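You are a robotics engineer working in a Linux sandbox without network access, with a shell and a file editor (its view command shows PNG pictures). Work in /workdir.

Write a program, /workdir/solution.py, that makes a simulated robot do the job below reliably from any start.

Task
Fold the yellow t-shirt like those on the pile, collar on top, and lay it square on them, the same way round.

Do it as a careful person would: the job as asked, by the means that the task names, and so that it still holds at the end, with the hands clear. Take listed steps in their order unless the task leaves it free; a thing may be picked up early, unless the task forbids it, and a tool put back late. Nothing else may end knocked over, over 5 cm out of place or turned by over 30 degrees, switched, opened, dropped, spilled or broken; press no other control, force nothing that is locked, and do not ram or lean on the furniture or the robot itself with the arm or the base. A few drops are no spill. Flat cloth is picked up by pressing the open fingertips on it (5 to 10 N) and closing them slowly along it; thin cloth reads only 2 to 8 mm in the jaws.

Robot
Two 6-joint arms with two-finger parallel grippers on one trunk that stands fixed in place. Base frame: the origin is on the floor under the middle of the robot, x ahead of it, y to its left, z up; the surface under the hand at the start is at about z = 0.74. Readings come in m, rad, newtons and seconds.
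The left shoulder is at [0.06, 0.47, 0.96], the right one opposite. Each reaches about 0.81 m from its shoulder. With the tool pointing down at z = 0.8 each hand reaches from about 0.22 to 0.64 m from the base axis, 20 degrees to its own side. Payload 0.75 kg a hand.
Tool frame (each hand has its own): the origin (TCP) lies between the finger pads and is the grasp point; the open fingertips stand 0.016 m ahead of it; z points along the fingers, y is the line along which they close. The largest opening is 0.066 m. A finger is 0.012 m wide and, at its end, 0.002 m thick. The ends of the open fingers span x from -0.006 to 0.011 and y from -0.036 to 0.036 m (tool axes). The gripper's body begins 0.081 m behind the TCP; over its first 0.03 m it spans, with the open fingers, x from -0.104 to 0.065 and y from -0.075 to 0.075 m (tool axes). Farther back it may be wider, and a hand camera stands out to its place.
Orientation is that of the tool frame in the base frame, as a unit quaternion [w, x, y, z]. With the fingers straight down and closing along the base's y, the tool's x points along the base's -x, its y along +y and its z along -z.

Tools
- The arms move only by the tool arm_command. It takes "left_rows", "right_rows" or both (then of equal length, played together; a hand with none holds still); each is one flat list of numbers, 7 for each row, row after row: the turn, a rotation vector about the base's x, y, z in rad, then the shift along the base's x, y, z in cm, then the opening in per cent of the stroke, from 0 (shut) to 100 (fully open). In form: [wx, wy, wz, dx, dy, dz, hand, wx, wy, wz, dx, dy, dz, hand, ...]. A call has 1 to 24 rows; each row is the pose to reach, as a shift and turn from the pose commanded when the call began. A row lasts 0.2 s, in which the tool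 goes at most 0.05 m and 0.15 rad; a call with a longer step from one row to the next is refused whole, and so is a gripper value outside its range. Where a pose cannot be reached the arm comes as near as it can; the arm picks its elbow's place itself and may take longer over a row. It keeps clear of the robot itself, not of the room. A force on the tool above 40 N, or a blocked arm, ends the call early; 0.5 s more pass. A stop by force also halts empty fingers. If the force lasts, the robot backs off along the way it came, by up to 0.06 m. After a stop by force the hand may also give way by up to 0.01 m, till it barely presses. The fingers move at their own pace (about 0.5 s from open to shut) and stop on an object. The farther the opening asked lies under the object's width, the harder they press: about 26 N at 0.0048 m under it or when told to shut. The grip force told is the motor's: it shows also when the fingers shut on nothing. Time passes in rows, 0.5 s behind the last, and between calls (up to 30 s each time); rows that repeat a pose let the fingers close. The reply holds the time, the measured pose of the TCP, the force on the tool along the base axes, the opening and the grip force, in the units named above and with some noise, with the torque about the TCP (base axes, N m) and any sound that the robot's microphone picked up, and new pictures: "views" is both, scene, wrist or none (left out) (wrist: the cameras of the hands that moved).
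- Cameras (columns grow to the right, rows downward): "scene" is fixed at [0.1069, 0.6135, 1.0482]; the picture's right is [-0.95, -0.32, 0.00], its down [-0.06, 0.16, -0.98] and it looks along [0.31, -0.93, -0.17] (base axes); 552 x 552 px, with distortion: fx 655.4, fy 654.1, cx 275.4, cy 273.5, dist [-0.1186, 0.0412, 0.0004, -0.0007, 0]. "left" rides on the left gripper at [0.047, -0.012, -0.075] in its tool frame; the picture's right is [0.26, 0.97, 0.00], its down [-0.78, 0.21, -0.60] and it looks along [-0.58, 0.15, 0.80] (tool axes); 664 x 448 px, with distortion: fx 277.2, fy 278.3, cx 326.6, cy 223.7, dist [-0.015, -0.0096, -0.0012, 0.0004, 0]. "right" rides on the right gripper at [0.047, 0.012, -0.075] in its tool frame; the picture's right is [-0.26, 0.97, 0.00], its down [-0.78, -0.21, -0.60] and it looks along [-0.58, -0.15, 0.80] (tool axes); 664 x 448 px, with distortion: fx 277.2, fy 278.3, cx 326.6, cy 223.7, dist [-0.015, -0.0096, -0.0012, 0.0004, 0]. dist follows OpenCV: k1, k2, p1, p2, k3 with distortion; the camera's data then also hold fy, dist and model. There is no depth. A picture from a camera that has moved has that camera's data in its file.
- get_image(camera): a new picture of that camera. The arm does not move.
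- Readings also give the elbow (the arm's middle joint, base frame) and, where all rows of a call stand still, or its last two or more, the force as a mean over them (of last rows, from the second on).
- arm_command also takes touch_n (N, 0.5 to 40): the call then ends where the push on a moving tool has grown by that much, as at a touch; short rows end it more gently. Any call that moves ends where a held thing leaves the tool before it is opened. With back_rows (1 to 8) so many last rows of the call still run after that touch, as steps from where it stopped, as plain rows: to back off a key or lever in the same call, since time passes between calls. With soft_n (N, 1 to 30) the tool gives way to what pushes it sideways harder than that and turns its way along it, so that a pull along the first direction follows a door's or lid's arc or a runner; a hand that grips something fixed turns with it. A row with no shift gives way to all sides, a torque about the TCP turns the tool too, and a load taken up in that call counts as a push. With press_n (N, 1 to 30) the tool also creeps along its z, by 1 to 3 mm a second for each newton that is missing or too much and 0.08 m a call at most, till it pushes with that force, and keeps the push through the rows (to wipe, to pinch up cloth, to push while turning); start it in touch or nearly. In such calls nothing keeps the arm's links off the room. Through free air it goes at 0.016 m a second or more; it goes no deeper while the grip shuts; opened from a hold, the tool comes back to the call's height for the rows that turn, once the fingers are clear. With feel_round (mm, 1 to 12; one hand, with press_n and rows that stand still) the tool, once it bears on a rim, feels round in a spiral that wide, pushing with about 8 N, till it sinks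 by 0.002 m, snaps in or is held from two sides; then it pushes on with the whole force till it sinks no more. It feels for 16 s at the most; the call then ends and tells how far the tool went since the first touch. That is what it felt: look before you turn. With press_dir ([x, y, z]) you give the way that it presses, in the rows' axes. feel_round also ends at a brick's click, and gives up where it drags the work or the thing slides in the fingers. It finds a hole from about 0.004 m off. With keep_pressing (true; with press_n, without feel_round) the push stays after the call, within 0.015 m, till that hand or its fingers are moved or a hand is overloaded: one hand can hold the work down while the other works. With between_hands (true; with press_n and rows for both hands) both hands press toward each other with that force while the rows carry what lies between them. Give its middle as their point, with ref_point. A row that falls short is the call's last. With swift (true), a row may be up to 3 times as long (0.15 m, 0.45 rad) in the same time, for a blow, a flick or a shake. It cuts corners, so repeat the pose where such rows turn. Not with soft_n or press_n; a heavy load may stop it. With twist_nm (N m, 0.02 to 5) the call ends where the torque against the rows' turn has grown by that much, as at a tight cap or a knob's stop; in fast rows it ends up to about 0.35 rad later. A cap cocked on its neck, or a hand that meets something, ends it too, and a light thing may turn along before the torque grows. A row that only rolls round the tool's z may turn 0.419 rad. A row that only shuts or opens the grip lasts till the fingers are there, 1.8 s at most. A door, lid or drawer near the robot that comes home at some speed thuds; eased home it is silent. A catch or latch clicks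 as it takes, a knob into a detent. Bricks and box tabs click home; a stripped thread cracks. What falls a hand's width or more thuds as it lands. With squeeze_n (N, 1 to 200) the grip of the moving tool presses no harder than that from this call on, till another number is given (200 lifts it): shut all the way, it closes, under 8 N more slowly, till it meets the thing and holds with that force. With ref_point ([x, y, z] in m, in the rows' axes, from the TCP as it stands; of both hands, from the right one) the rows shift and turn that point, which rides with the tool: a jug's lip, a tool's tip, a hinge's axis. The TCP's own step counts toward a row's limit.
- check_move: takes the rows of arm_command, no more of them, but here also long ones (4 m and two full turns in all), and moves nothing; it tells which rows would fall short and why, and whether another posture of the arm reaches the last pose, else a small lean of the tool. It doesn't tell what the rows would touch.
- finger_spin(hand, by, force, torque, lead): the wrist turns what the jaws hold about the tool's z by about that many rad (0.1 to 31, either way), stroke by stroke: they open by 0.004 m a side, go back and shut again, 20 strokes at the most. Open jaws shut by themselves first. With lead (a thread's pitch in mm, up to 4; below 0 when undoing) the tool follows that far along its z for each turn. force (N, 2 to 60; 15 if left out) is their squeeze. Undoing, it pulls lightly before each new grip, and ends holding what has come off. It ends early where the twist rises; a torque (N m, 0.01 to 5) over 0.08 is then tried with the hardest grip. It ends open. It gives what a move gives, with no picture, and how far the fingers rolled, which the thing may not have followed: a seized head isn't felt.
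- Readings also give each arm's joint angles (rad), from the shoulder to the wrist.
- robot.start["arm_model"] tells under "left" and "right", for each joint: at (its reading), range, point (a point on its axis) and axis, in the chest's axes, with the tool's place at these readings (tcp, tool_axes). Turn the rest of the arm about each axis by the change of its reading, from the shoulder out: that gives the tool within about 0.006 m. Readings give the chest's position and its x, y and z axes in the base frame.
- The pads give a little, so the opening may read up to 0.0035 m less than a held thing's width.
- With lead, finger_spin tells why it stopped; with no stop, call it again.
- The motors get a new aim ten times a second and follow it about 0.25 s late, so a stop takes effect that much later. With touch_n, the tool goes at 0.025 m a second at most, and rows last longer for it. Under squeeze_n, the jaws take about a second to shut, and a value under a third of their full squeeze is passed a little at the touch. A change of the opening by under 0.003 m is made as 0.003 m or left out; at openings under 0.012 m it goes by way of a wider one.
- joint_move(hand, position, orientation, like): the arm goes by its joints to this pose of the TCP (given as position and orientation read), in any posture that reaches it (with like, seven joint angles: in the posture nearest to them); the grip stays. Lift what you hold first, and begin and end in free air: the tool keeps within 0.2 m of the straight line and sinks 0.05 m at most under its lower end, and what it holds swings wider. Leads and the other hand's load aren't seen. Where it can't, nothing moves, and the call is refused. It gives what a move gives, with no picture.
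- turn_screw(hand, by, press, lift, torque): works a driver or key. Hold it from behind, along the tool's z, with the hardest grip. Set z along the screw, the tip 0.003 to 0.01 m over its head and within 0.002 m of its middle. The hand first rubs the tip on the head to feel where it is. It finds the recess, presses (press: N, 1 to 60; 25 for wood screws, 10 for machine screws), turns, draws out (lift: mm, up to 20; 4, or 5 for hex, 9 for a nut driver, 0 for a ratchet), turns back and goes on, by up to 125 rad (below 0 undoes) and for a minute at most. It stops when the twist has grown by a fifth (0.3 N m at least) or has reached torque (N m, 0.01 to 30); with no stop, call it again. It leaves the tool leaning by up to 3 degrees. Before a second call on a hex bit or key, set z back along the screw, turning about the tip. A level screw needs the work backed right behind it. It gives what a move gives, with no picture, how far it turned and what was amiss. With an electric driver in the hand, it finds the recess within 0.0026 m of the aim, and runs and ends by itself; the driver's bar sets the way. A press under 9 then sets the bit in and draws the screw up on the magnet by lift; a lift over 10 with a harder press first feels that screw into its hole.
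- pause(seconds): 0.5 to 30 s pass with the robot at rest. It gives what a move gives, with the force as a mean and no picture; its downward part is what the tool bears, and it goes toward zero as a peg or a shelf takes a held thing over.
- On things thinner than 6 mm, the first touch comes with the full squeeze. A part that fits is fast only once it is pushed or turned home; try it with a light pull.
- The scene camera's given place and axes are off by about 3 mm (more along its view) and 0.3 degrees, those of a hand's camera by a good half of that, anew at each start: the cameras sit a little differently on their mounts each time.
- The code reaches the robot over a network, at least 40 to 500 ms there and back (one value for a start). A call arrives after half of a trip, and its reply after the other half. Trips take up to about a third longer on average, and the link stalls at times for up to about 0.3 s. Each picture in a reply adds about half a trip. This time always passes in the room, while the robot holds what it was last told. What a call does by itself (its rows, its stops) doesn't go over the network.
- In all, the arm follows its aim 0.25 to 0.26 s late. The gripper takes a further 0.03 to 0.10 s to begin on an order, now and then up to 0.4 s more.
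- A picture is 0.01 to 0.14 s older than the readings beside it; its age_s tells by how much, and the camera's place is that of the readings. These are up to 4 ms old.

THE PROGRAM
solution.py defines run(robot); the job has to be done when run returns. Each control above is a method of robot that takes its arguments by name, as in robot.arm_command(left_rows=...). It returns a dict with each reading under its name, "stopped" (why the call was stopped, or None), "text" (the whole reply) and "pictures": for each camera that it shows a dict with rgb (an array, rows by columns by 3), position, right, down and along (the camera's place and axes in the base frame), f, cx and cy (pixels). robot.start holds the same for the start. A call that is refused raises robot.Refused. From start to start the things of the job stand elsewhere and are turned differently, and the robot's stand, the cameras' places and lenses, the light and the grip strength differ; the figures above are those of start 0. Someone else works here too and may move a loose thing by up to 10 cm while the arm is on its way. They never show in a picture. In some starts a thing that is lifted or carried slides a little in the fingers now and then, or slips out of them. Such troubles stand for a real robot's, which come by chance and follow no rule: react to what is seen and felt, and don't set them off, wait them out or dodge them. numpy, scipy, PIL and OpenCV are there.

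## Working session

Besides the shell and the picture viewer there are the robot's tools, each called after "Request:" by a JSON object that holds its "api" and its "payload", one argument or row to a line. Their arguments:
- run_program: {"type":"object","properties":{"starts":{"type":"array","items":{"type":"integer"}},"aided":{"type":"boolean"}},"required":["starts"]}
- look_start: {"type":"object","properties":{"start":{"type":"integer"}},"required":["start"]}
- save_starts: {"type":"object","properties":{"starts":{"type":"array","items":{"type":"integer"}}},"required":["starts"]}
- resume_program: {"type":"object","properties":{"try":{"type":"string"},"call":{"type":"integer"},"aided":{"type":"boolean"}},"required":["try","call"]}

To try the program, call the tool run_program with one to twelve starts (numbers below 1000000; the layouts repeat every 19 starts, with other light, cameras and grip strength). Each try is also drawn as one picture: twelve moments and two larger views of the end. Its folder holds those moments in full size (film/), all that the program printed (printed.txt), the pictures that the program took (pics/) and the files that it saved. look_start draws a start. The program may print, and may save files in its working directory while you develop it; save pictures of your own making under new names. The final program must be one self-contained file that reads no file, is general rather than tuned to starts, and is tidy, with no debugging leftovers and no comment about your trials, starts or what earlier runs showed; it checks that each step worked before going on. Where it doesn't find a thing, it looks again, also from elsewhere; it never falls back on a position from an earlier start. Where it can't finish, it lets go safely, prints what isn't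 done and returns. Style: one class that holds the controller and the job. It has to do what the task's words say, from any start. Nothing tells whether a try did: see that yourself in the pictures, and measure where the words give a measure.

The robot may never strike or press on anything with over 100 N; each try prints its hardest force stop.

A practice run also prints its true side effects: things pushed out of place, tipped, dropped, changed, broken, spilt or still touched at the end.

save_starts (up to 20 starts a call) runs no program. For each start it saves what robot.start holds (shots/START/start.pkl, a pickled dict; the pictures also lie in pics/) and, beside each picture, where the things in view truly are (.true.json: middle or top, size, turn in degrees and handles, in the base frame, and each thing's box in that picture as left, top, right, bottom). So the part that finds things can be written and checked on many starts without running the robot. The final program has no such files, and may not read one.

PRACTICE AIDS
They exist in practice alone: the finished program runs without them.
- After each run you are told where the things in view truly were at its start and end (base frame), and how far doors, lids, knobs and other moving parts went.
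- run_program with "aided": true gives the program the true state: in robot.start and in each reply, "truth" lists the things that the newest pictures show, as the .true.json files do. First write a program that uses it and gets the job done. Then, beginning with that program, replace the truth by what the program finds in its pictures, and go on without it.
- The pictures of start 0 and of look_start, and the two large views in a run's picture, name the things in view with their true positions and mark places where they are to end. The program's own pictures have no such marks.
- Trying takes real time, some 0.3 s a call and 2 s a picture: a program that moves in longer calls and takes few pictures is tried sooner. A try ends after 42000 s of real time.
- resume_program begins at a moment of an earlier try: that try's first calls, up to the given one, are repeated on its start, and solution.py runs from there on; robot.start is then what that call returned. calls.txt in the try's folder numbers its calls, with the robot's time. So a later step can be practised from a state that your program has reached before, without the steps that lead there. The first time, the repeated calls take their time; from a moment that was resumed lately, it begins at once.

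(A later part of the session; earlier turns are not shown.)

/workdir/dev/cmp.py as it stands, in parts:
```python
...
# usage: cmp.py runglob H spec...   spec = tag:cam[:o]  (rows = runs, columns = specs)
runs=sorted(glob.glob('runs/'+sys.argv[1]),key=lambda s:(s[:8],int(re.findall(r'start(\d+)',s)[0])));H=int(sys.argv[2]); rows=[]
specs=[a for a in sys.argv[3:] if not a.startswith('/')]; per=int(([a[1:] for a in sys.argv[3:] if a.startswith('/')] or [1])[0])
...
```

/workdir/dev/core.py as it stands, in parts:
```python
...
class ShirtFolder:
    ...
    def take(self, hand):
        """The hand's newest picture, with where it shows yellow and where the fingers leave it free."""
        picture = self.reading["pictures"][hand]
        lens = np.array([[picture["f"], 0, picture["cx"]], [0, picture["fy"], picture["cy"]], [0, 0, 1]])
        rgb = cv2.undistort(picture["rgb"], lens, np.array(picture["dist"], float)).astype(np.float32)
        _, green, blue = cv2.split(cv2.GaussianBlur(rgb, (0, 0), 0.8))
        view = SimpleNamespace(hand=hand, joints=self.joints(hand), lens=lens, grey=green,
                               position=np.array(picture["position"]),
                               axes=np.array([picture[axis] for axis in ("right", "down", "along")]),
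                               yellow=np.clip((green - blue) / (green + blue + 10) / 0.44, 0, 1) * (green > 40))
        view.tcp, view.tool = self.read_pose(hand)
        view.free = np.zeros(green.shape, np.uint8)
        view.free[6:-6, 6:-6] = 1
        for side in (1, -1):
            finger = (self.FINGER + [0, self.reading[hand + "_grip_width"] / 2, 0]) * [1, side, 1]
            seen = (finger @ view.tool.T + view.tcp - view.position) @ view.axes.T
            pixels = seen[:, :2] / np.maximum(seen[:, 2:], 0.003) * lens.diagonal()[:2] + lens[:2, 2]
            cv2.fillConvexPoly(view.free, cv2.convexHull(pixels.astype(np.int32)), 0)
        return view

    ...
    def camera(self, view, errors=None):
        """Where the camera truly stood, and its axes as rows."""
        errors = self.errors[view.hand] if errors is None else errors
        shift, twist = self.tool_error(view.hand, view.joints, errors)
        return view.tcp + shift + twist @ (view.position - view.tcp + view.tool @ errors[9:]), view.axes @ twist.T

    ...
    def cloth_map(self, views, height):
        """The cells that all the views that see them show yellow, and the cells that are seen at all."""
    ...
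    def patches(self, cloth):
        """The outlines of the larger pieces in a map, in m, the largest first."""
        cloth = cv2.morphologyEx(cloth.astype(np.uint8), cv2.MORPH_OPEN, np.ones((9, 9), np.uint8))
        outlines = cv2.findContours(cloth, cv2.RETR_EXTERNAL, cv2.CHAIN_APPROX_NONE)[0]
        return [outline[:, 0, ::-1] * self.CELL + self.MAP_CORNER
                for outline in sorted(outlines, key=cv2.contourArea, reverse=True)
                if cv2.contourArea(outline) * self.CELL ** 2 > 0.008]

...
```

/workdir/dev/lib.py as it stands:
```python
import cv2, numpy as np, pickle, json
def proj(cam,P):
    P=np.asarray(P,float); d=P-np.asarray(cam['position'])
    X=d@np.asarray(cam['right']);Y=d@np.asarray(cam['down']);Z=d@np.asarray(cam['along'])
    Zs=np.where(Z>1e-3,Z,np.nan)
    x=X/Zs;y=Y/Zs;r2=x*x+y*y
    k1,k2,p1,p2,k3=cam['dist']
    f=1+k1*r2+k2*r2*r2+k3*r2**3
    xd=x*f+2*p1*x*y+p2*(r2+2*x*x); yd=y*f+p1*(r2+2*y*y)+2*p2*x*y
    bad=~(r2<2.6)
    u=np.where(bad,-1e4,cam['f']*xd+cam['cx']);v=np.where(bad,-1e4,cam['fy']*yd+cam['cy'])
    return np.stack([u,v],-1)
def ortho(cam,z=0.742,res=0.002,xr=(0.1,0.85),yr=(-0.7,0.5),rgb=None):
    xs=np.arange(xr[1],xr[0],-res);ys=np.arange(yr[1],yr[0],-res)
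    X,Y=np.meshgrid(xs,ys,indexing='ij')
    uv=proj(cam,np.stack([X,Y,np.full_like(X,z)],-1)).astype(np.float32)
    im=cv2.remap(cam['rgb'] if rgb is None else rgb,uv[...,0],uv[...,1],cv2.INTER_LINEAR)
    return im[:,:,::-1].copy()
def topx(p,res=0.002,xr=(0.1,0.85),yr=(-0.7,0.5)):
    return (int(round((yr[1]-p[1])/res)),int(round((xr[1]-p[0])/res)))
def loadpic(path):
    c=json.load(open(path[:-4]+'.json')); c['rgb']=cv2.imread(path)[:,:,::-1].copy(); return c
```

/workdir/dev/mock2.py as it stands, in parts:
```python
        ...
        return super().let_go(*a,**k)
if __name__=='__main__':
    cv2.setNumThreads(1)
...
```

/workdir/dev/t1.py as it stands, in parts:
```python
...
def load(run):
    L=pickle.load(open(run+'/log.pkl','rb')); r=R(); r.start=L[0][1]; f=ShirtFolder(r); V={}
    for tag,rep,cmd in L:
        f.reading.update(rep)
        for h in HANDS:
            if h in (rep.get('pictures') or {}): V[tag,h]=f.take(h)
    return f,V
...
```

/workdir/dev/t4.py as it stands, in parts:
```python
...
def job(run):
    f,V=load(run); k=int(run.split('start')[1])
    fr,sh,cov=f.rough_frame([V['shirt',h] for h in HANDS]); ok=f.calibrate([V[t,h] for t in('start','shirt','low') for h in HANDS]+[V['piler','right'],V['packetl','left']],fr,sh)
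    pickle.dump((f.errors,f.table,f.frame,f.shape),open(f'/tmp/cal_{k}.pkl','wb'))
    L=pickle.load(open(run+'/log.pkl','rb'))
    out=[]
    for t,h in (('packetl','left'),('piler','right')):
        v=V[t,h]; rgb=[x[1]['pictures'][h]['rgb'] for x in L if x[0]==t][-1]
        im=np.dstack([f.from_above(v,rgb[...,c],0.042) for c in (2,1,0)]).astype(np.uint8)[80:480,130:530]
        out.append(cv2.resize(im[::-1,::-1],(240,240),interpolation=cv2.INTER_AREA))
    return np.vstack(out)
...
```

Request:
{"api": "run_program", "payload": {
  "starts": [1,4,5,6,7,9,12,14,15,16]
}}

```text
start 1: the program ran to its end; ended at 153 s after 67 calls; force stops 0; side effects: none; picture: runs/011_start1/film.png
truly, at the start (base frame, m): yellow t-shirt middle [0.428, -0.022, 0.742], its own corners (two of the hem, then the upper outer ends) [[0.197, -0.189, 0.742], [0.197, 0.144, 0.742], [0.543, 0.23, 0.743], [0.543, -0.274, 0.743]], the middle of its top edge [0.631, -0.022, 0.742], 100% lying open; folded yellow t-shirt middle [0.428, -0.442, 0.771], turned -65.0 degrees; folded yellow t-shirt middle [0.44, -0.446, 0.75], turned -68.0 degrees
truly, at the end (base frame, m): yellow t-shirt middle [0.405, -0.428, 0.799], its own corners (two of the hem, then the upper outer ends) [[0.465, -0.319, 0.78], [0.536, -0.399, 0.783], [0.36, -0.392, 0.795], [0.473, -0.442, 0.798]], the middle of its top edge [0.509, -0.372, 0.785], 26% lying open

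start 4: the program ran to its end; ended at 112 s after 49 calls; force stops 0; side effects: none; picture: runs/011_start4/film.png
truly, at the start (base frame, m): yellow t-shirt middle [0.428, -0.022, 0.742], its own corners (two of the hem, then the upper outer ends) [[0.197, -0.189, 0.742], [0.197, 0.144, 0.742], [0.543, 0.23, 0.743], [0.543, -0.274, 0.743]], the middle of its top edge [0.631, -0.022, 0.742], 100% lying open; folded yellow t-shirt middle [0.354, -0.459, 0.771], turned -87.0 degrees; folded yellow t-shirt middle [0.366, -0.465, 0.75], turned -90.0 degrees
truly, at the end (base frame, m): yellow t-shirt middle [0.544, -0.014, 0.753], its own corners (two of the hem, then the upper outer ends) [[0.671, 0.013, 0.743], [0.649, 0.056, 0.758], [0.56, -0.082, 0.756], [0.553, 0.049, 0.748]], the middle of its top edge [0.643, -0.015, 0.742], 26% lying open; folded yellow t-shirt middle [0.354, -0.459, 0.771], turned -87.0 degrees
Traceback (most recent call last):
  File "solution.py", line 754, in run
    try: d.run()
         ~~~~~^^
  File "solution.py", line 715, in run
    self.lay_on_pile(self.fold_hem())
    ~~~~~~~~~~~~~~~~^^^^^^^^^^^^^^^^^
  File "solution.py", line 682, in lay_on_pile
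    self.note("pile", [*pile.frame, pile.length, pile.width, pile.height])
                        ^^^^^^^^^^
AttributeError: 'NoneType' object has no attribute 'frame'

start 5: the program ran to its end; ended at 117 s after 49 calls; force stops 0; side effects: none; picture: runs/011_start5/film.png
truly, at the start (base frame, m): yellow t-shirt middle [0.428, -0.022, 0.742], its own corners (two of the hem, then the upper outer ends) [[0.197, -0.189, 0.742], [0.197, 0.144, 0.742], [0.543, 0.23, 0.743], [0.543, -0.274, 0.743]], the middle of its top edge [0.631, -0.022, 0.742], 100% lying open; folded yellow t-shirt middle [0.359, -0.391, 0.771], turned -101.0 degrees; folded yellow t-shirt middle [0.367, -0.404, 0.75], turned -104.0 degrees
truly, at the end (base frame, m): yellow t-shirt middle [0.552, -0.004, 0.754], its own corners (two of the hem, then the upper outer ends) [[0.665, 0.024, 0.741], [0.674, 0.051, 0.765], [0.554, -0.057, 0.754], [0.548, 0.063, 0.749]], the middle of its top edge [0.64, -0.005, 0.742], 26% lying open; folded yellow t-shirt middle [0.359, -0.391, 0.771], turned -101.0 degrees; folded yellow t-shirt middle [0.367, -0.404, 0.75], turned -104.0 degrees
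Traceback (most recent call last):
  File "solution.py", line 754, in run
    try: d.run()
         ~~~~~^^
  File "solution.py", line 715, in run
    self.lay_on_pile(self.fold_hem())
    ~~~~~~~~~~~~~~~~^^^^^^^^^^^^^^^^^
  File "solution.py", line 682, in lay_on_pile
    self.note("pile", [*pile.frame, pile.length, pile.width, pile.height])
                        ^^^^^^^^^^
AttributeError: 'NoneType' object has no attribute 'frame'

start 6: the program ran to its end; ended at 112 s after 49 calls; force stops 0; side effects: none; picture: runs/011_start6/film.png
truly, at the start (base frame, m): yellow t-shirt middle [0.428, -0.022, 0.742], its own corners (two of the hem, then the upper outer ends) [[0.197, -0.189, 0.742], [0.197, 0.144, 0.742], [0.543, 0.23, 0.743], [0.543, -0.274, 0.743]], the middle of its top edge [0.631, -0.022, 0.742], 100% lying open; folded yellow t-shirt middle [0.411, -0.396, 0.771], turned -87.0 degrees; folded yellow t-shirt middle [0.423, -0.402, 0.75], turned -90.0 degrees
truly, at the end (base frame, m): yellow t-shirt middle [0.552, -0.001, 0.753], its own corners (two of the hem, then the upper outer ends) [[0.69, -0.025, 0.742], [0.66, 0.076, 0.756], [0.571, -0.057, 0.753], [0.554, 0.054, 0.752]], the middle of its top edge [0.648, -0.01, 0.741], 27% lying open; folded yellow t-shirt middle [0.411, -0.396, 0.771], turned -87.0 degrees
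Traceback (most recent call last):
  File "solution.py", line 754, in run
    try: d.run()
         ~~~~~^^
  File "solution.py", line 715, in run
    self.lay_on_pile(self.fold_hem())
    ~~~~~~~~~~~~~~~~^^^^^^^^^^^^^^^^^
  File "solution.py", line 682, in lay_on_pile
    self.note("pile", [*pile.frame, pile.length, pile.width, pile.height])
                        ^^^^^^^^^^
AttributeError: 'NoneType' object has no attribute 'frame'

start 7: the program ran to its end; ended at 92 s after 49 calls; force stops 0; side effects: none; picture: runs/011_start7/film.png
truly, at the start (base frame, m): yellow t-shirt middle [0.428, -0.022, 0.742], its own corners (two of the hem, then the upper outer ends) [[0.197, -0.189, 0.742], [0.197, 0.144, 0.742], [0.543, 0.23, 0.743], [0.543, -0.274, 0.743]], the middle of its top edge [0.631, -0.022, 0.742], 100% lying open; folded yellow t-shirt middle [0.338, -0.36, 0.771], turned -90.0 degrees; folded yellow t-shirt middle [0.349, -0.369, 0.75], turned -93.0 degrees
truly, at the end (base frame, m): yellow t-shirt middle [0.551, -0.006, 0.754], its own corners (two of the hem, then the upper outer ends) [[0.686, -0.055, 0.742], [0.682, 0.058, 0.742], [0.564, -0.071, 0.756], [0.554, 0.061, 0.745]], the middle of its top edge [0.645, -0.002, 0.742], 25% lying open; folded yellow t-shirt middle [0.338, -0.36, 0.771], turned -90.0 degrees; folded yellow t-shirt middle [0.349, -0.369, 0.75], turned -93.0 degrees
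Traceback (most recent call last):
  File "solution.py", line 754, in run
    try: d.run()
         ~~~~~^^
  File "solution.py", line 715, in run
    self.lay_on_pile(self.fold_hem())
    ~~~~~~~~~~~~~~~~^^^^^^^^^^^^^^^^^
  File "solution.py", line 682, in lay_on_pile
    self.note("pile", [*pile.frame, pile.length, pile.width, pile.height])
                        ^^^^^^^^^^
AttributeError: 'NoneType' object has no attribute 'frame'

start 9: the program ran to its end; ended at 97 s after 49 calls; force stops 0; side effects: none; picture: runs/011_start9/film.png
truly, at the start (base frame, m): yellow t-shirt middle [0.428, -0.022, 0.742], its own corners (two of the hem, then the upper outer ends) [[0.197, -0.189, 0.742], [0.197, 0.144, 0.742], [0.543, 0.23, 0.743], [0.543, -0.274, 0.743]], the middle of its top edge [0.631, -0.022, 0.742], 100% lying open; folded yellow t-shirt middle [0.42, -0.429, 0.771], turned -78.0 degrees; folded yellow t-shirt middle [0.433, -0.428, 0.75], turned -81.0 degrees
truly, at the end (base frame, m): yellow t-shirt middle [0.541, -0.004, 0.753], its own corners (two of the hem, then the upper outer ends) [[0.669, -0.051, 0.75], [0.666, 0.07, 0.753], [0.554, -0.068, 0.751], [0.551, 0.068, 0.747]], the middle of its top edge [0.642, -0.007, 0.742], 26% lying open; folded yellow t-shirt middle [0.42, -0.429, 0.771], turned -78.0 degrees
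Traceback (most recent call last):
  File "solution.py", line 754, in run
    try: d.run()
         ~~~~~^^
  File "solution.py", line 715, in run
    self.lay_on_pile(self.fold_hem())
    ~~~~~~~~~~~~~~~~^^^^^^^^^^^^^^^^^
  File "solution.py", line 682, in lay_on_pile
    self.note("pile", [*pile.frame, pile.length, pile.width, pile.height])
                        ^^^^^^^^^^
AttributeError: 'NoneType' object has no attribute 'frame'

start 12: the program ran to its end; ended at 112 s after 49 calls; force stops 0; side effects: none; picture: runs/011_start12/film.png
truly, at the start (base frame, m): yellow t-shirt middle [0.428, -0.022, 0.742], its own corners (two of the hem, then the upper outer ends) [[0.197, -0.189, 0.742], [0.197, 0.144, 0.742], [0.543, 0.23, 0.743], [0.543, -0.274, 0.743]], the middle of its top edge [0.631, -0.022, 0.742], 100% lying open; folded yellow t-shirt middle [0.408, -0.432, 0.771], turned -93.0 degrees; folded yellow t-shirt middle [0.418, -0.443, 0.75], turned -95.0 degrees
truly, at the end (base frame, m): yellow t-shirt middle [0.543, -0.007, 0.754], its own corners (two of the hem, then the upper outer ends) [[0.69, -0.035, 0.748], [0.656, 0.027, 0.753], [0.549, -0.069, 0.753], [0.556, 0.054, 0.749]], the middle of its top edge [0.642, -0.016, 0.742], 26% lying open; folded yellow t-shirt middle [0.408, -0.432, 0.771], turned -93.0 degrees
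Traceback (most recent call last):
  File "solution.py", line 754, in run
    try: d.run()
         ~~~~~^^
  File "solution.py", line 715, in run
    self.lay_on_pile(self.fold_hem())
    ~~~~~~~~~~~~~~~~^^^^^^^^^^^^^^^^^
  File "solution.py", line 682, in lay_on_pile
    self.note("pile", [*pile.frame, pile.length, pile.width, pile.height])
                        ^^^^^^^^^^
AttributeError: 'NoneType' object has no attribute 'frame'

start 14: the program ran to its end; ended at 111 s after 49 calls; force stops 0; side effects: none; picture: runs/011_start14/film.png
truly, at the start (base frame, m): yellow t-shirt middle [0.428, -0.022, 0.742], its own corners (two of the hem, then the upper outer ends) [[0.197, -0.189, 0.742], [0.197, 0.144, 0.742], [0.543, 0.23, 0.743], [0.543, -0.274, 0.743]], the middle of its top edge [0.631, -0.022, 0.742], 100% lying open; folded yellow t-shirt middle [0.382, -0.425, 0.771], turned -73.0 degrees; folded yellow t-shirt middle [0.395, -0.425, 0.75], turned -75.0 degrees
truly, at the end (base frame, m): yellow t-shirt middle [0.546, -0.002, 0.754], its own corners (two of the hem, then the upper outer ends) [[0.68, -0.054, 0.742], [0.667, 0.046, 0.744], [0.565, -0.061, 0.749], [0.555, 0.061, 0.751]], the middle of its top edge [0.645, -0.009, 0.742], 25% lying open; folded yellow t-shirt middle [0.382, -0.425, 0.771], turned -73.0 degrees
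Traceback (most recent call last):
  File "solution.py", line 754, in run
    try: d.run()
         ~~~~~^^
  File "solution.py", line 715, in run
    self.lay_on_pile(self.fold_hem())
    ~~~~~~~~~~~~~~~~^^^^^^^^^^^^^^^^^
  File "solution.py", line 682, in lay_on_pile
    self.note("pile", [*pile.frame, pile.length, pile.width, pile.height])
                        ^^^^^^^^^^
AttributeError: 'NoneType' object has no attribute 'frame'

start 15: the program ran to its end; ended at 99 s after 49 calls; force stops 0; side effects: none; picture: runs/011_start15/film.png
truly, at the start (base frame, m): yellow t-shirt middle [0.428, -0.022, 0.742], its own corners (two of the hem, then the upper outer ends) [[0.197, -0.189, 0.742], [0.197, 0.144, 0.742], [0.543, 0.23, 0.743], [0.543, -0.274, 0.743]], the middle of its top edge [0.631, -0.022, 0.742], 100% lying open; folded yellow t-shirt middle [0.374, -0.437, 0.771], turned -92.0 degrees; folded yellow t-shirt middle [0.384, -0.447, 0.75], turned -94.0 degrees
truly, at the end (base frame, m): yellow t-shirt middle [0.548, -0.014, 0.754], its own corners (two of the hem, then the upper outer ends) [[0.693, -0.051, 0.742], [0.665, 0.023, 0.752], [0.555, -0.075, 0.752], [0.546, 0.057, 0.75]], the middle of its top edge [0.638, -0.015, 0.742], 25% lying open; folded yellow t-shirt middle [0.374, -0.437, 0.771], turned -92.0 degrees
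Traceback (most recent call last):
  File "solution.py", line 754, in run
    try: d.run()
         ~~~~~^^
  File "solution.py", line 715, in run
    self.lay_on_pile(self.fold_hem())
    ~~~~~~~~~~~~~~~~^^^^^^^^^^^^^^^^^
  File "solution.py", line 682, in lay_on_pile
    self.note("pile", [*pile.frame, pile.length, pile.width, pile.height])
                        ^^^^^^^^^^
AttributeError: 'NoneType' object has no attribute 'frame'

start 16: the program ran to its end; ended at 108 s after 49 calls; force stops 0; side effects: none; picture: runs/011_start16/film.png
truly, at the start (base frame, m): yellow t-shirt middle [0.428, -0.022, 0.742], its own corners (two of the hem, then the upper outer ends) [[0.197, -0.189, 0.742], [0.197, 0.144, 0.742], [0.543, 0.23, 0.743], [0.543, -0.274, 0.743]], the middle of its top edge [0.631, -0.022, 0.742], 100% lying open; folded yellow t-shirt middle [0.402, -0.404, 0.771], turned -93.0 degrees; folded yellow t-shirt middle [0.412, -0.415, 0.75], turned -95.0 degrees
truly, at the end (base frame, m): yellow t-shirt middle [0.546, -0.007, 0.754], its own corners (two of the hem, then the upper outer ends) [[0.681, -0.029, 0.742], [0.661, 0.03, 0.746], [0.562, -0.065, 0.753], [0.581, -0.006, 0.75]], the middle of its top edge [0.64, -0.012, 0.742], 25% lying open; folded yellow t-shirt middle [0.402, -0.404, 0.771], turned -93.0 degrees
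Traceback (most recent call last):
  File "solution.py", line 754, in run
    try: d.run()
         ~~~~~^^
  File "solution.py", line 715, in run
    self.lay_on_pile(self.fold_hem())
    ~~~~~~~~~~~~~~~~^^^^^^^^^^^^^^^^^
  File "solution.py", line 682, in lay_on_pile
    self.note("pile", [*pile.frame, pile.length, pile.width, pile.height])
                        ^^^^^^^^^^
AttributeError: 'NoneType' object has no attribute 'frame'
```

```bash
cd /workdir; for k in 1 4 7 12 15; do echo "--- $k"; grep -v "^ \|^Trace\|^Attr" runs/011_start$k/notes.txt; done; python3 dev/cmp.py '011_*' 190 slid:left:O side1:left:o side2:left:o packet:left:o /2
```

```text
--- 1
cal t=12 [0.866,1.0,0.742,0.193,-0.023,-0.023] pile [0.427,-0.445,25.486,0.221,0.181,0.035]
slid t=31 [0.251,-0.012,0.64,1.0]
pinch1 t=44 [0.0036,0.0036]
down1 t=49 [0.0036,0.0036]
side1 t=56 [0.247,-0.015,0.115,0.957] crease [0.058,0.079,0.082]
pinch2 t=69 [0.0039,0.0029]
down2 t=74 [0.0031,0.0026]
crease t=81 [0.08,0.099,0.1]
side2 t=81 [0.249,-0.008,0.725,0.429] widths [0.144,0.166,0.177,0.179,0.177,0.181,0.182]
pinch3 t=94 [0.0052,0.006]
down3 t=102 [0.0047,0.0044]
packet t=109 [0.466,-0.001,1.27,0.2] widths [0.184,0.181,0.18,0.179,0.18,0.18,0.178]
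pile t=115 [0.426,-0.445,25.382,0.221,0.181,0.035]
pinch4 t=130 [0.007]
carried t=138 [0.0042]
lay1 t=141 
lay2 t=146 [0.0042]
end t=152 
--- 4
cal t=12 [0.87,1.0,0.74,0.198,-0.019,-0.079] pile [0.355,-0.457,3.11,0.221,0.181,0.032]
slid t=32 [0.251,-0.017,1.724,1.0]
pinch1 t=44 [0.0055,0.0049]
down1 t=49 [0.0049,0.0038]
side1 t=56 [0.249,-0.027,2.446,1.0] crease [0.061,0.078,0.082]
pinch2 t=68 [0.0052,0.0043]
down2 t=74 [0.0046,0.0043]
crease t=81 [0.067,0.092,0.095]
side2 t=81 [0.248,-0.025,3.756,0.428] widths [0.131,0.156,0.166,0.17,0.17,0.173,0.175]
pinch3 t=94 [0.0026,0.0067]
down3 t=102 [0.0026,0.0064]
packet t=109 [0.466,-0.02,5.022,0.207] widths [0.175,0.178,0.172,0.173,0.175,0.174,0.173]
--- 7
cal t=11 [0.932,1.0,0.741,0.193,-0.024,-0.165] pile [0.334,-0.363,-0.128,0.222,0.181,0.035]
slid t=27 [0.251,-0.019,2.271,1.0]
pinch1 t=37 [0.0042,0.0046]
down1 t=41 [0.0038,0.0046]
side1 t=47 [0.247,-0.027,2.387,1.0] crease [0.059,0.078,0.084]
pinch2 t=57 [0.0053,0.0032]
down2 t=61 [0.0035,0.0028]
crease t=67 [0.087,0.091,0.092]
side2 t=67 [0.245,-0.015,1.202,0.431] widths [0.146,0.158,0.165,0.167,0.169,0.172,0.173]
pinch3 t=77 [0.0042,0.0046]
down3 t=84 [0.0042,0.0046]
packet t=90 [0.47,-0.006,-0.461,0.21] widths [0.162,0.176,0.18,0.177,0.172,0.163,0.16]
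--- 12
cal t=12 [0.894,1.0,0.741,0.195,-0.022,-0.203] pile [0.404,-0.433,-2.29,0.219,0.18,0.035]
slid t=31 [0.25,-0.011,0.734,1.0]
pinch1 t=44 [0.0047,0.0044]
down1 t=49 [0.0044,0.0042]
side1 t=56 [0.248,-0.022,1.591,0.983] crease [0.048,0.07,0.081]
pinch2 t=69 [0.0047,0.0039]
down2 t=74 [0.0044,0.0031]
crease t=81 [0.08,0.097,0.097]
side2 t=81 [0.249,-0.006,0.439,0.426] widths [0.129,0.154,0.164,0.166,0.169,0.174,0.177]
pinch3 t=94 [0.0018,0.0068]
down3 t=101 [0.0018,0.0055]
packet t=108 [0.462,-0.005,-2.376,0.21] widths [0.18,0.181,0.175,0.176,0.177,0.172,0.168]
--- 15
cal t=11 [0.908,0.9,0.739,0.209,-0.028,1.686] pile [0.39,-0.443,-1.06,0.221,0.182,0.038]
slid t=29 [0.247,-0.014,0.936,0.959]
pinch1 t=39 [0.0053,0.0061]
down1 t=44 [0.005,0.0032]
side1 t=50 [0.245,-0.021,0.852,0.991] crease [0.039,0.068,0.077]
pinch2 t=61 [0.0029,0.0055]
down2 t=65 [0.0029,0.0034]
crease t=72 [0.075,0.094,0.096]
side2 t=72 [0.249,-0.005,-0.038,0.425] widths [0.12,0.148,0.16,0.168,0.169,0.171,0.173]
pinch3 t=83 [0.0063,0.0082]
down3 t=90 [0.004,0.008]
packet t=96 [0.479,-0.01,2.34,0.211] widths [0.174,0.173,0.16,0.166,0.17,0.17,0.139]
```

View /workdir/dev/s.png

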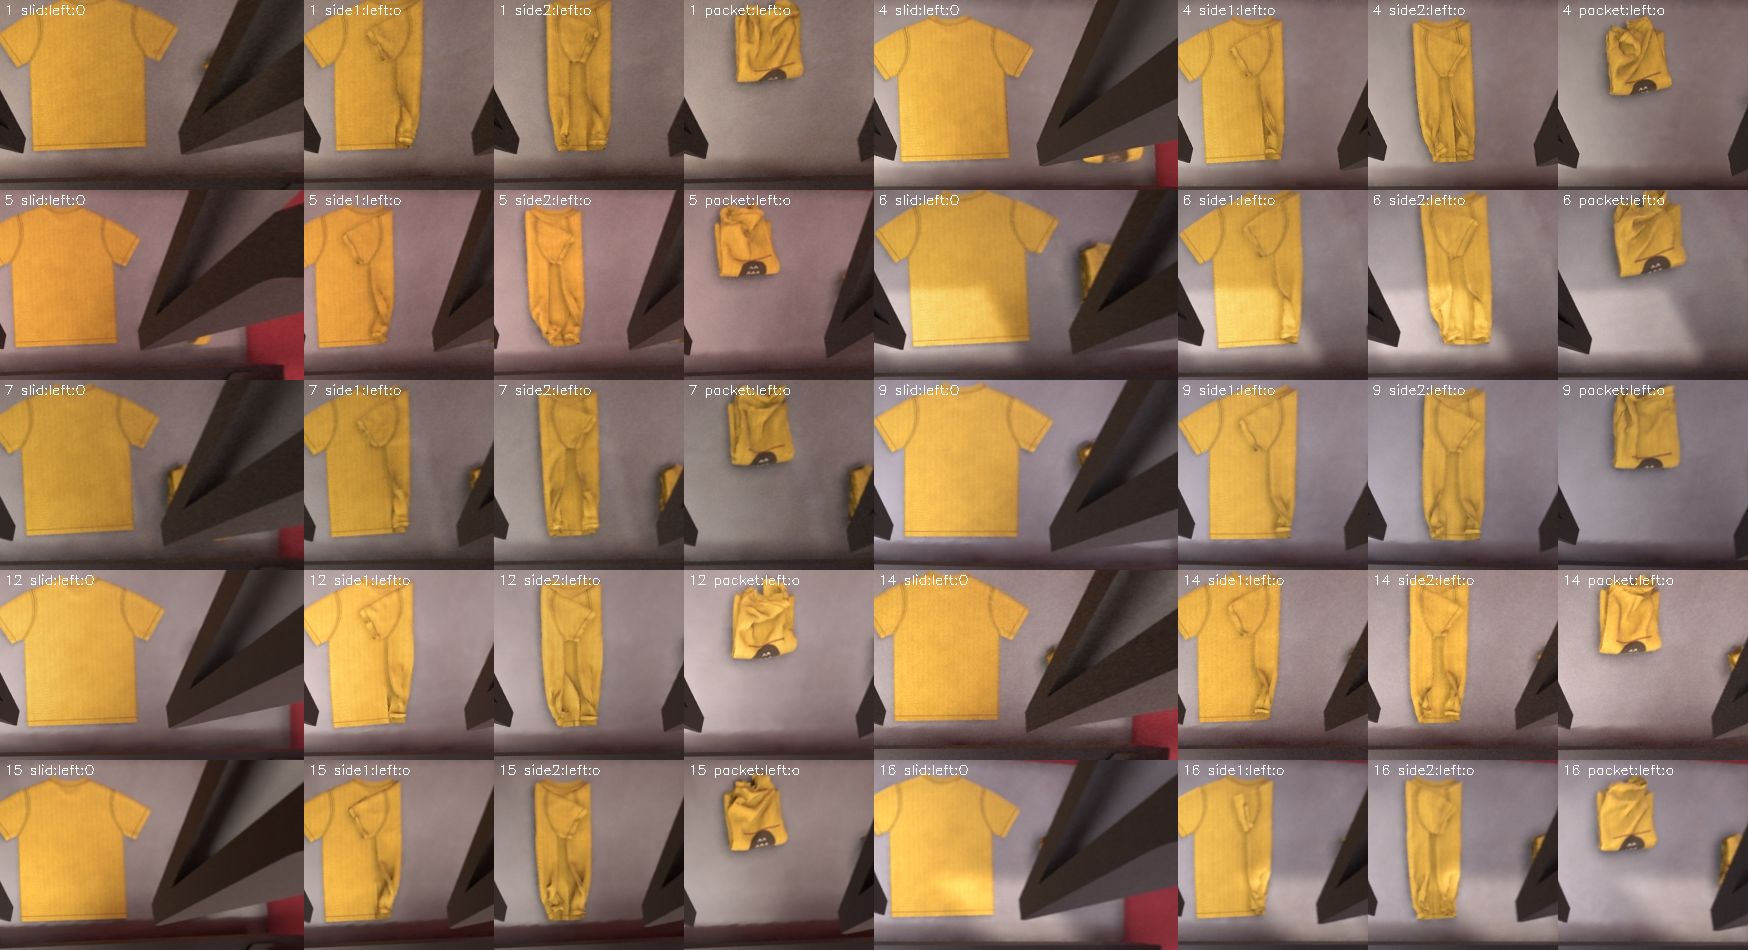

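```bash
cd /workdir && cat > dev/cal_view.py <<'EOF'
"""calibrated top views: cal_view.py runglob H tag:cam:x0,x1,y0,y1[:height] ... [/n]"""
import sys,pickle,glob,re; sys.path.insert(0,'/workdir/dev')
from core import *
from lib import proj
class R: pass
def restore(L,i):
    r=R(); r.start=L[0][1]; f=ShirtFolder(r); tag,rep,st=L[i]; f.reading.update(rep)
    for k in('errors','table','frame','shape'):
        if k in st: setattr(f,k,st[k])
    return f
def runs(g): return sorted([r for x in g.split(',') for r in glob.glob('/workdir/runs/'+x)],key=lambda s:(s[:17],int(re.findall(r'start(\d+)',s)[0])))
def picture(L,i,cam):
    """the newest picture of cam at or before entry i, with the entry that took it"""
    for j in range(i,-1,-1):
        if cam in (L[j][1].get('pictures') or {}) and (cam=='scene' or L[j][0] in('call','start')): return j
if __name__=='__main__':
    H=int(sys.argv[2]); specs=[a for a in sys.argv[3:] if not a.startswith('/')]; per=int(([a[1:] for a in sys.argv[3:] if a.startswith('/')] or [1])[0]); rows=[]
    for r in runs(sys.argv[1]):
        L=pickle.load(open(r+'/log.pkl','rb')); row=[]
        for sp in specs:
            a=sp.split(':'); idx=[i for i,x in enumerate(L) if x[0]==a[0]]; cam=a[1]; box=a[2] if len(a)>2 else ''
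            if box=='pile': p=L[idx[-1] if idx else -1][2]['pile']['frame']; box=f"{p[0]-.17},{p[0]+.17},{p[1]-.15},{p[1]+.15}"
            if box and box[0]!='p': x0,x1,y0,y1=map(float,box.split(',')); W=int(H*(y1-y0)/(x1-x0))
            elif box: l,t,rr,b=map(int,box[1:].split(',')); W=int(H*(rr-l)/(b-t))
            else: W=H if cam=='scene' else int(H*1.48)
            im=np.zeros((H,W,3),np.uint8)
            if idx:
                j=picture(L,idx[-1],cam); c=dict(L[j][1]['pictures'][cam]); im=c['rgb']
                if box and box[0]!='p':
                    f=restore(L,j); f.errors=L[idx[-1]][2]['errors']
                    if cam!='scene': pos,ax=f.camera(f.take(cam)); c.update(position=pos,right=ax[0],down=ax[1],along=ax[2])
                    X,Y=np.meshgrid(np.linspace(x1,x0,2*H),np.linspace(y1,y0,2*W),indexing='ij')
                    uv=proj(c,np.stack([X,Y,np.full_like(X,.74+(float(a[3]) if len(a)>3 else .008))],-1)).astype(np.float32); im=cv2.remap(im,uv[...,0],uv[...,1],cv2.INTER_CUBIC)
                elif box: im=im[t:b,l:rr]
                elif cam!='scene': im=im[::-1,::-1]
                im=cv2.resize(np.ascontiguousarray(im[...,::-1]),(W,H),interpolation=cv2.INTER_AREA if im.shape[0]>H else cv2.INTER_CUBIC)
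                im=np.clip(im*min(2.2,235/max(np.percentile(im[...,2],97),1)),0,255).astype(np.uint8)
            cv2.putText(im,r.split('start')[1]+' '+a[0],(3,12),0,0.42,(255,255,255),1); row.append(im)
        rows.append(np.hstack(row))
    while len(rows)%per: rows.append(np.zeros_like(rows[0]))
    cv2.imwrite('/workdir/dev/s.png',np.vstack([np.hstack(rows[i:i+per]) for i in range(0,len(rows),per)]))
EOF
python3 dev/cal_view.py 011_start7,011_start9,011_start12 380 pinch1:scene:.2,.55,-.3,.1 down1:scene side1:scene side1:right:.2,.5,-.2,.1;  python3 - <<'EOF'
import sys; sys.path.insert(0,'/workdir/dev')
from cal_view import *
L=pickle.load(open('/workdir/runs/011_start7/log.pkl','rb')); f=restore(L,len(L)-1); v=f.take('right')
f.cloth=np.zeros(f.MAP_SHAPE,bool); cl,seen=f.cloth_map([v],.03); print([ (cv2.contourArea(o.astype(np.float32)),o.mean(0)) for o in f.patches(cl)]); print(v.tcp); cv2.imwrite('/workdir/dev/s1.png',L[-1][1]['pictures']['right']['rgb'][...,::-1])
EOF
tail -12 runs/011_start7/trace.txt
```

```text
[(0.0186750005777456, array([ 0.53787429, -0.05300429])), (0.016079000409602973, array([ 0.38230784, -0.34411176]))]
[ 0.3121 -0.3239  1.2032]
== down3 t=84 [0.0042,0.0046]
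t=86.1 real=1563 rows=9 {} stop=None
   l tip=[0.554 0.145 0.138] aim-p=[-3.  2.  9.] dR=[-0. -1. -0.] F=[8.6, -3.5, -3.1] w=0.0399
   r tip=[ 0.559 -0.163  0.136] aim-p=[-2. -0. 10.] dR=[-0. -1. -0.] F=[10.3, 4.2, -3.2] w=0.0392
t=89.5 real=1574 rows=14 {'views': 'wrist'} stop=None
   l tip=[0.263 0.227 0.45 ] aim-p=[-12.   3.  -3.] dR=[-0. -3. -1.] F=[1.4, -0.9, -2.9] w=0.0661
   r tip=[ 0.268 -0.29   0.401] aim-p=[-9. -1. -2.] dR=[-1. -3.  0.] F=[1.2, 0.1, -2.6] w=0.064
== packet t=90 [0.47,-0.006,-0.461,0.21] widths [0.162,0.176,0.18,0.177,0.172,0.163,0.16]
t=91.7 real=1584 rows=18 {'views': 'wrist'} stop=None
   l tip=[0.275 0.228 0.443] aim-p=[0. 0. 0.] dR=[0. 0. 0.] F=[-5.6, 4.4, -6.3] w=0.0661
   r tip=[ 0.305 -0.312  0.44 ] aim-p=[ 49. -33.  39.] dR=[ -6.  20. -35.] F=[-5.5, 0.1, -3.7] w=0.064
   TEXT ['left hand out of reach, approached as far as the arm can: row 7 (row 7: joint 5 at its end (1 is at the shoulder); short by 0.004 m and 0.14 rad)']
```

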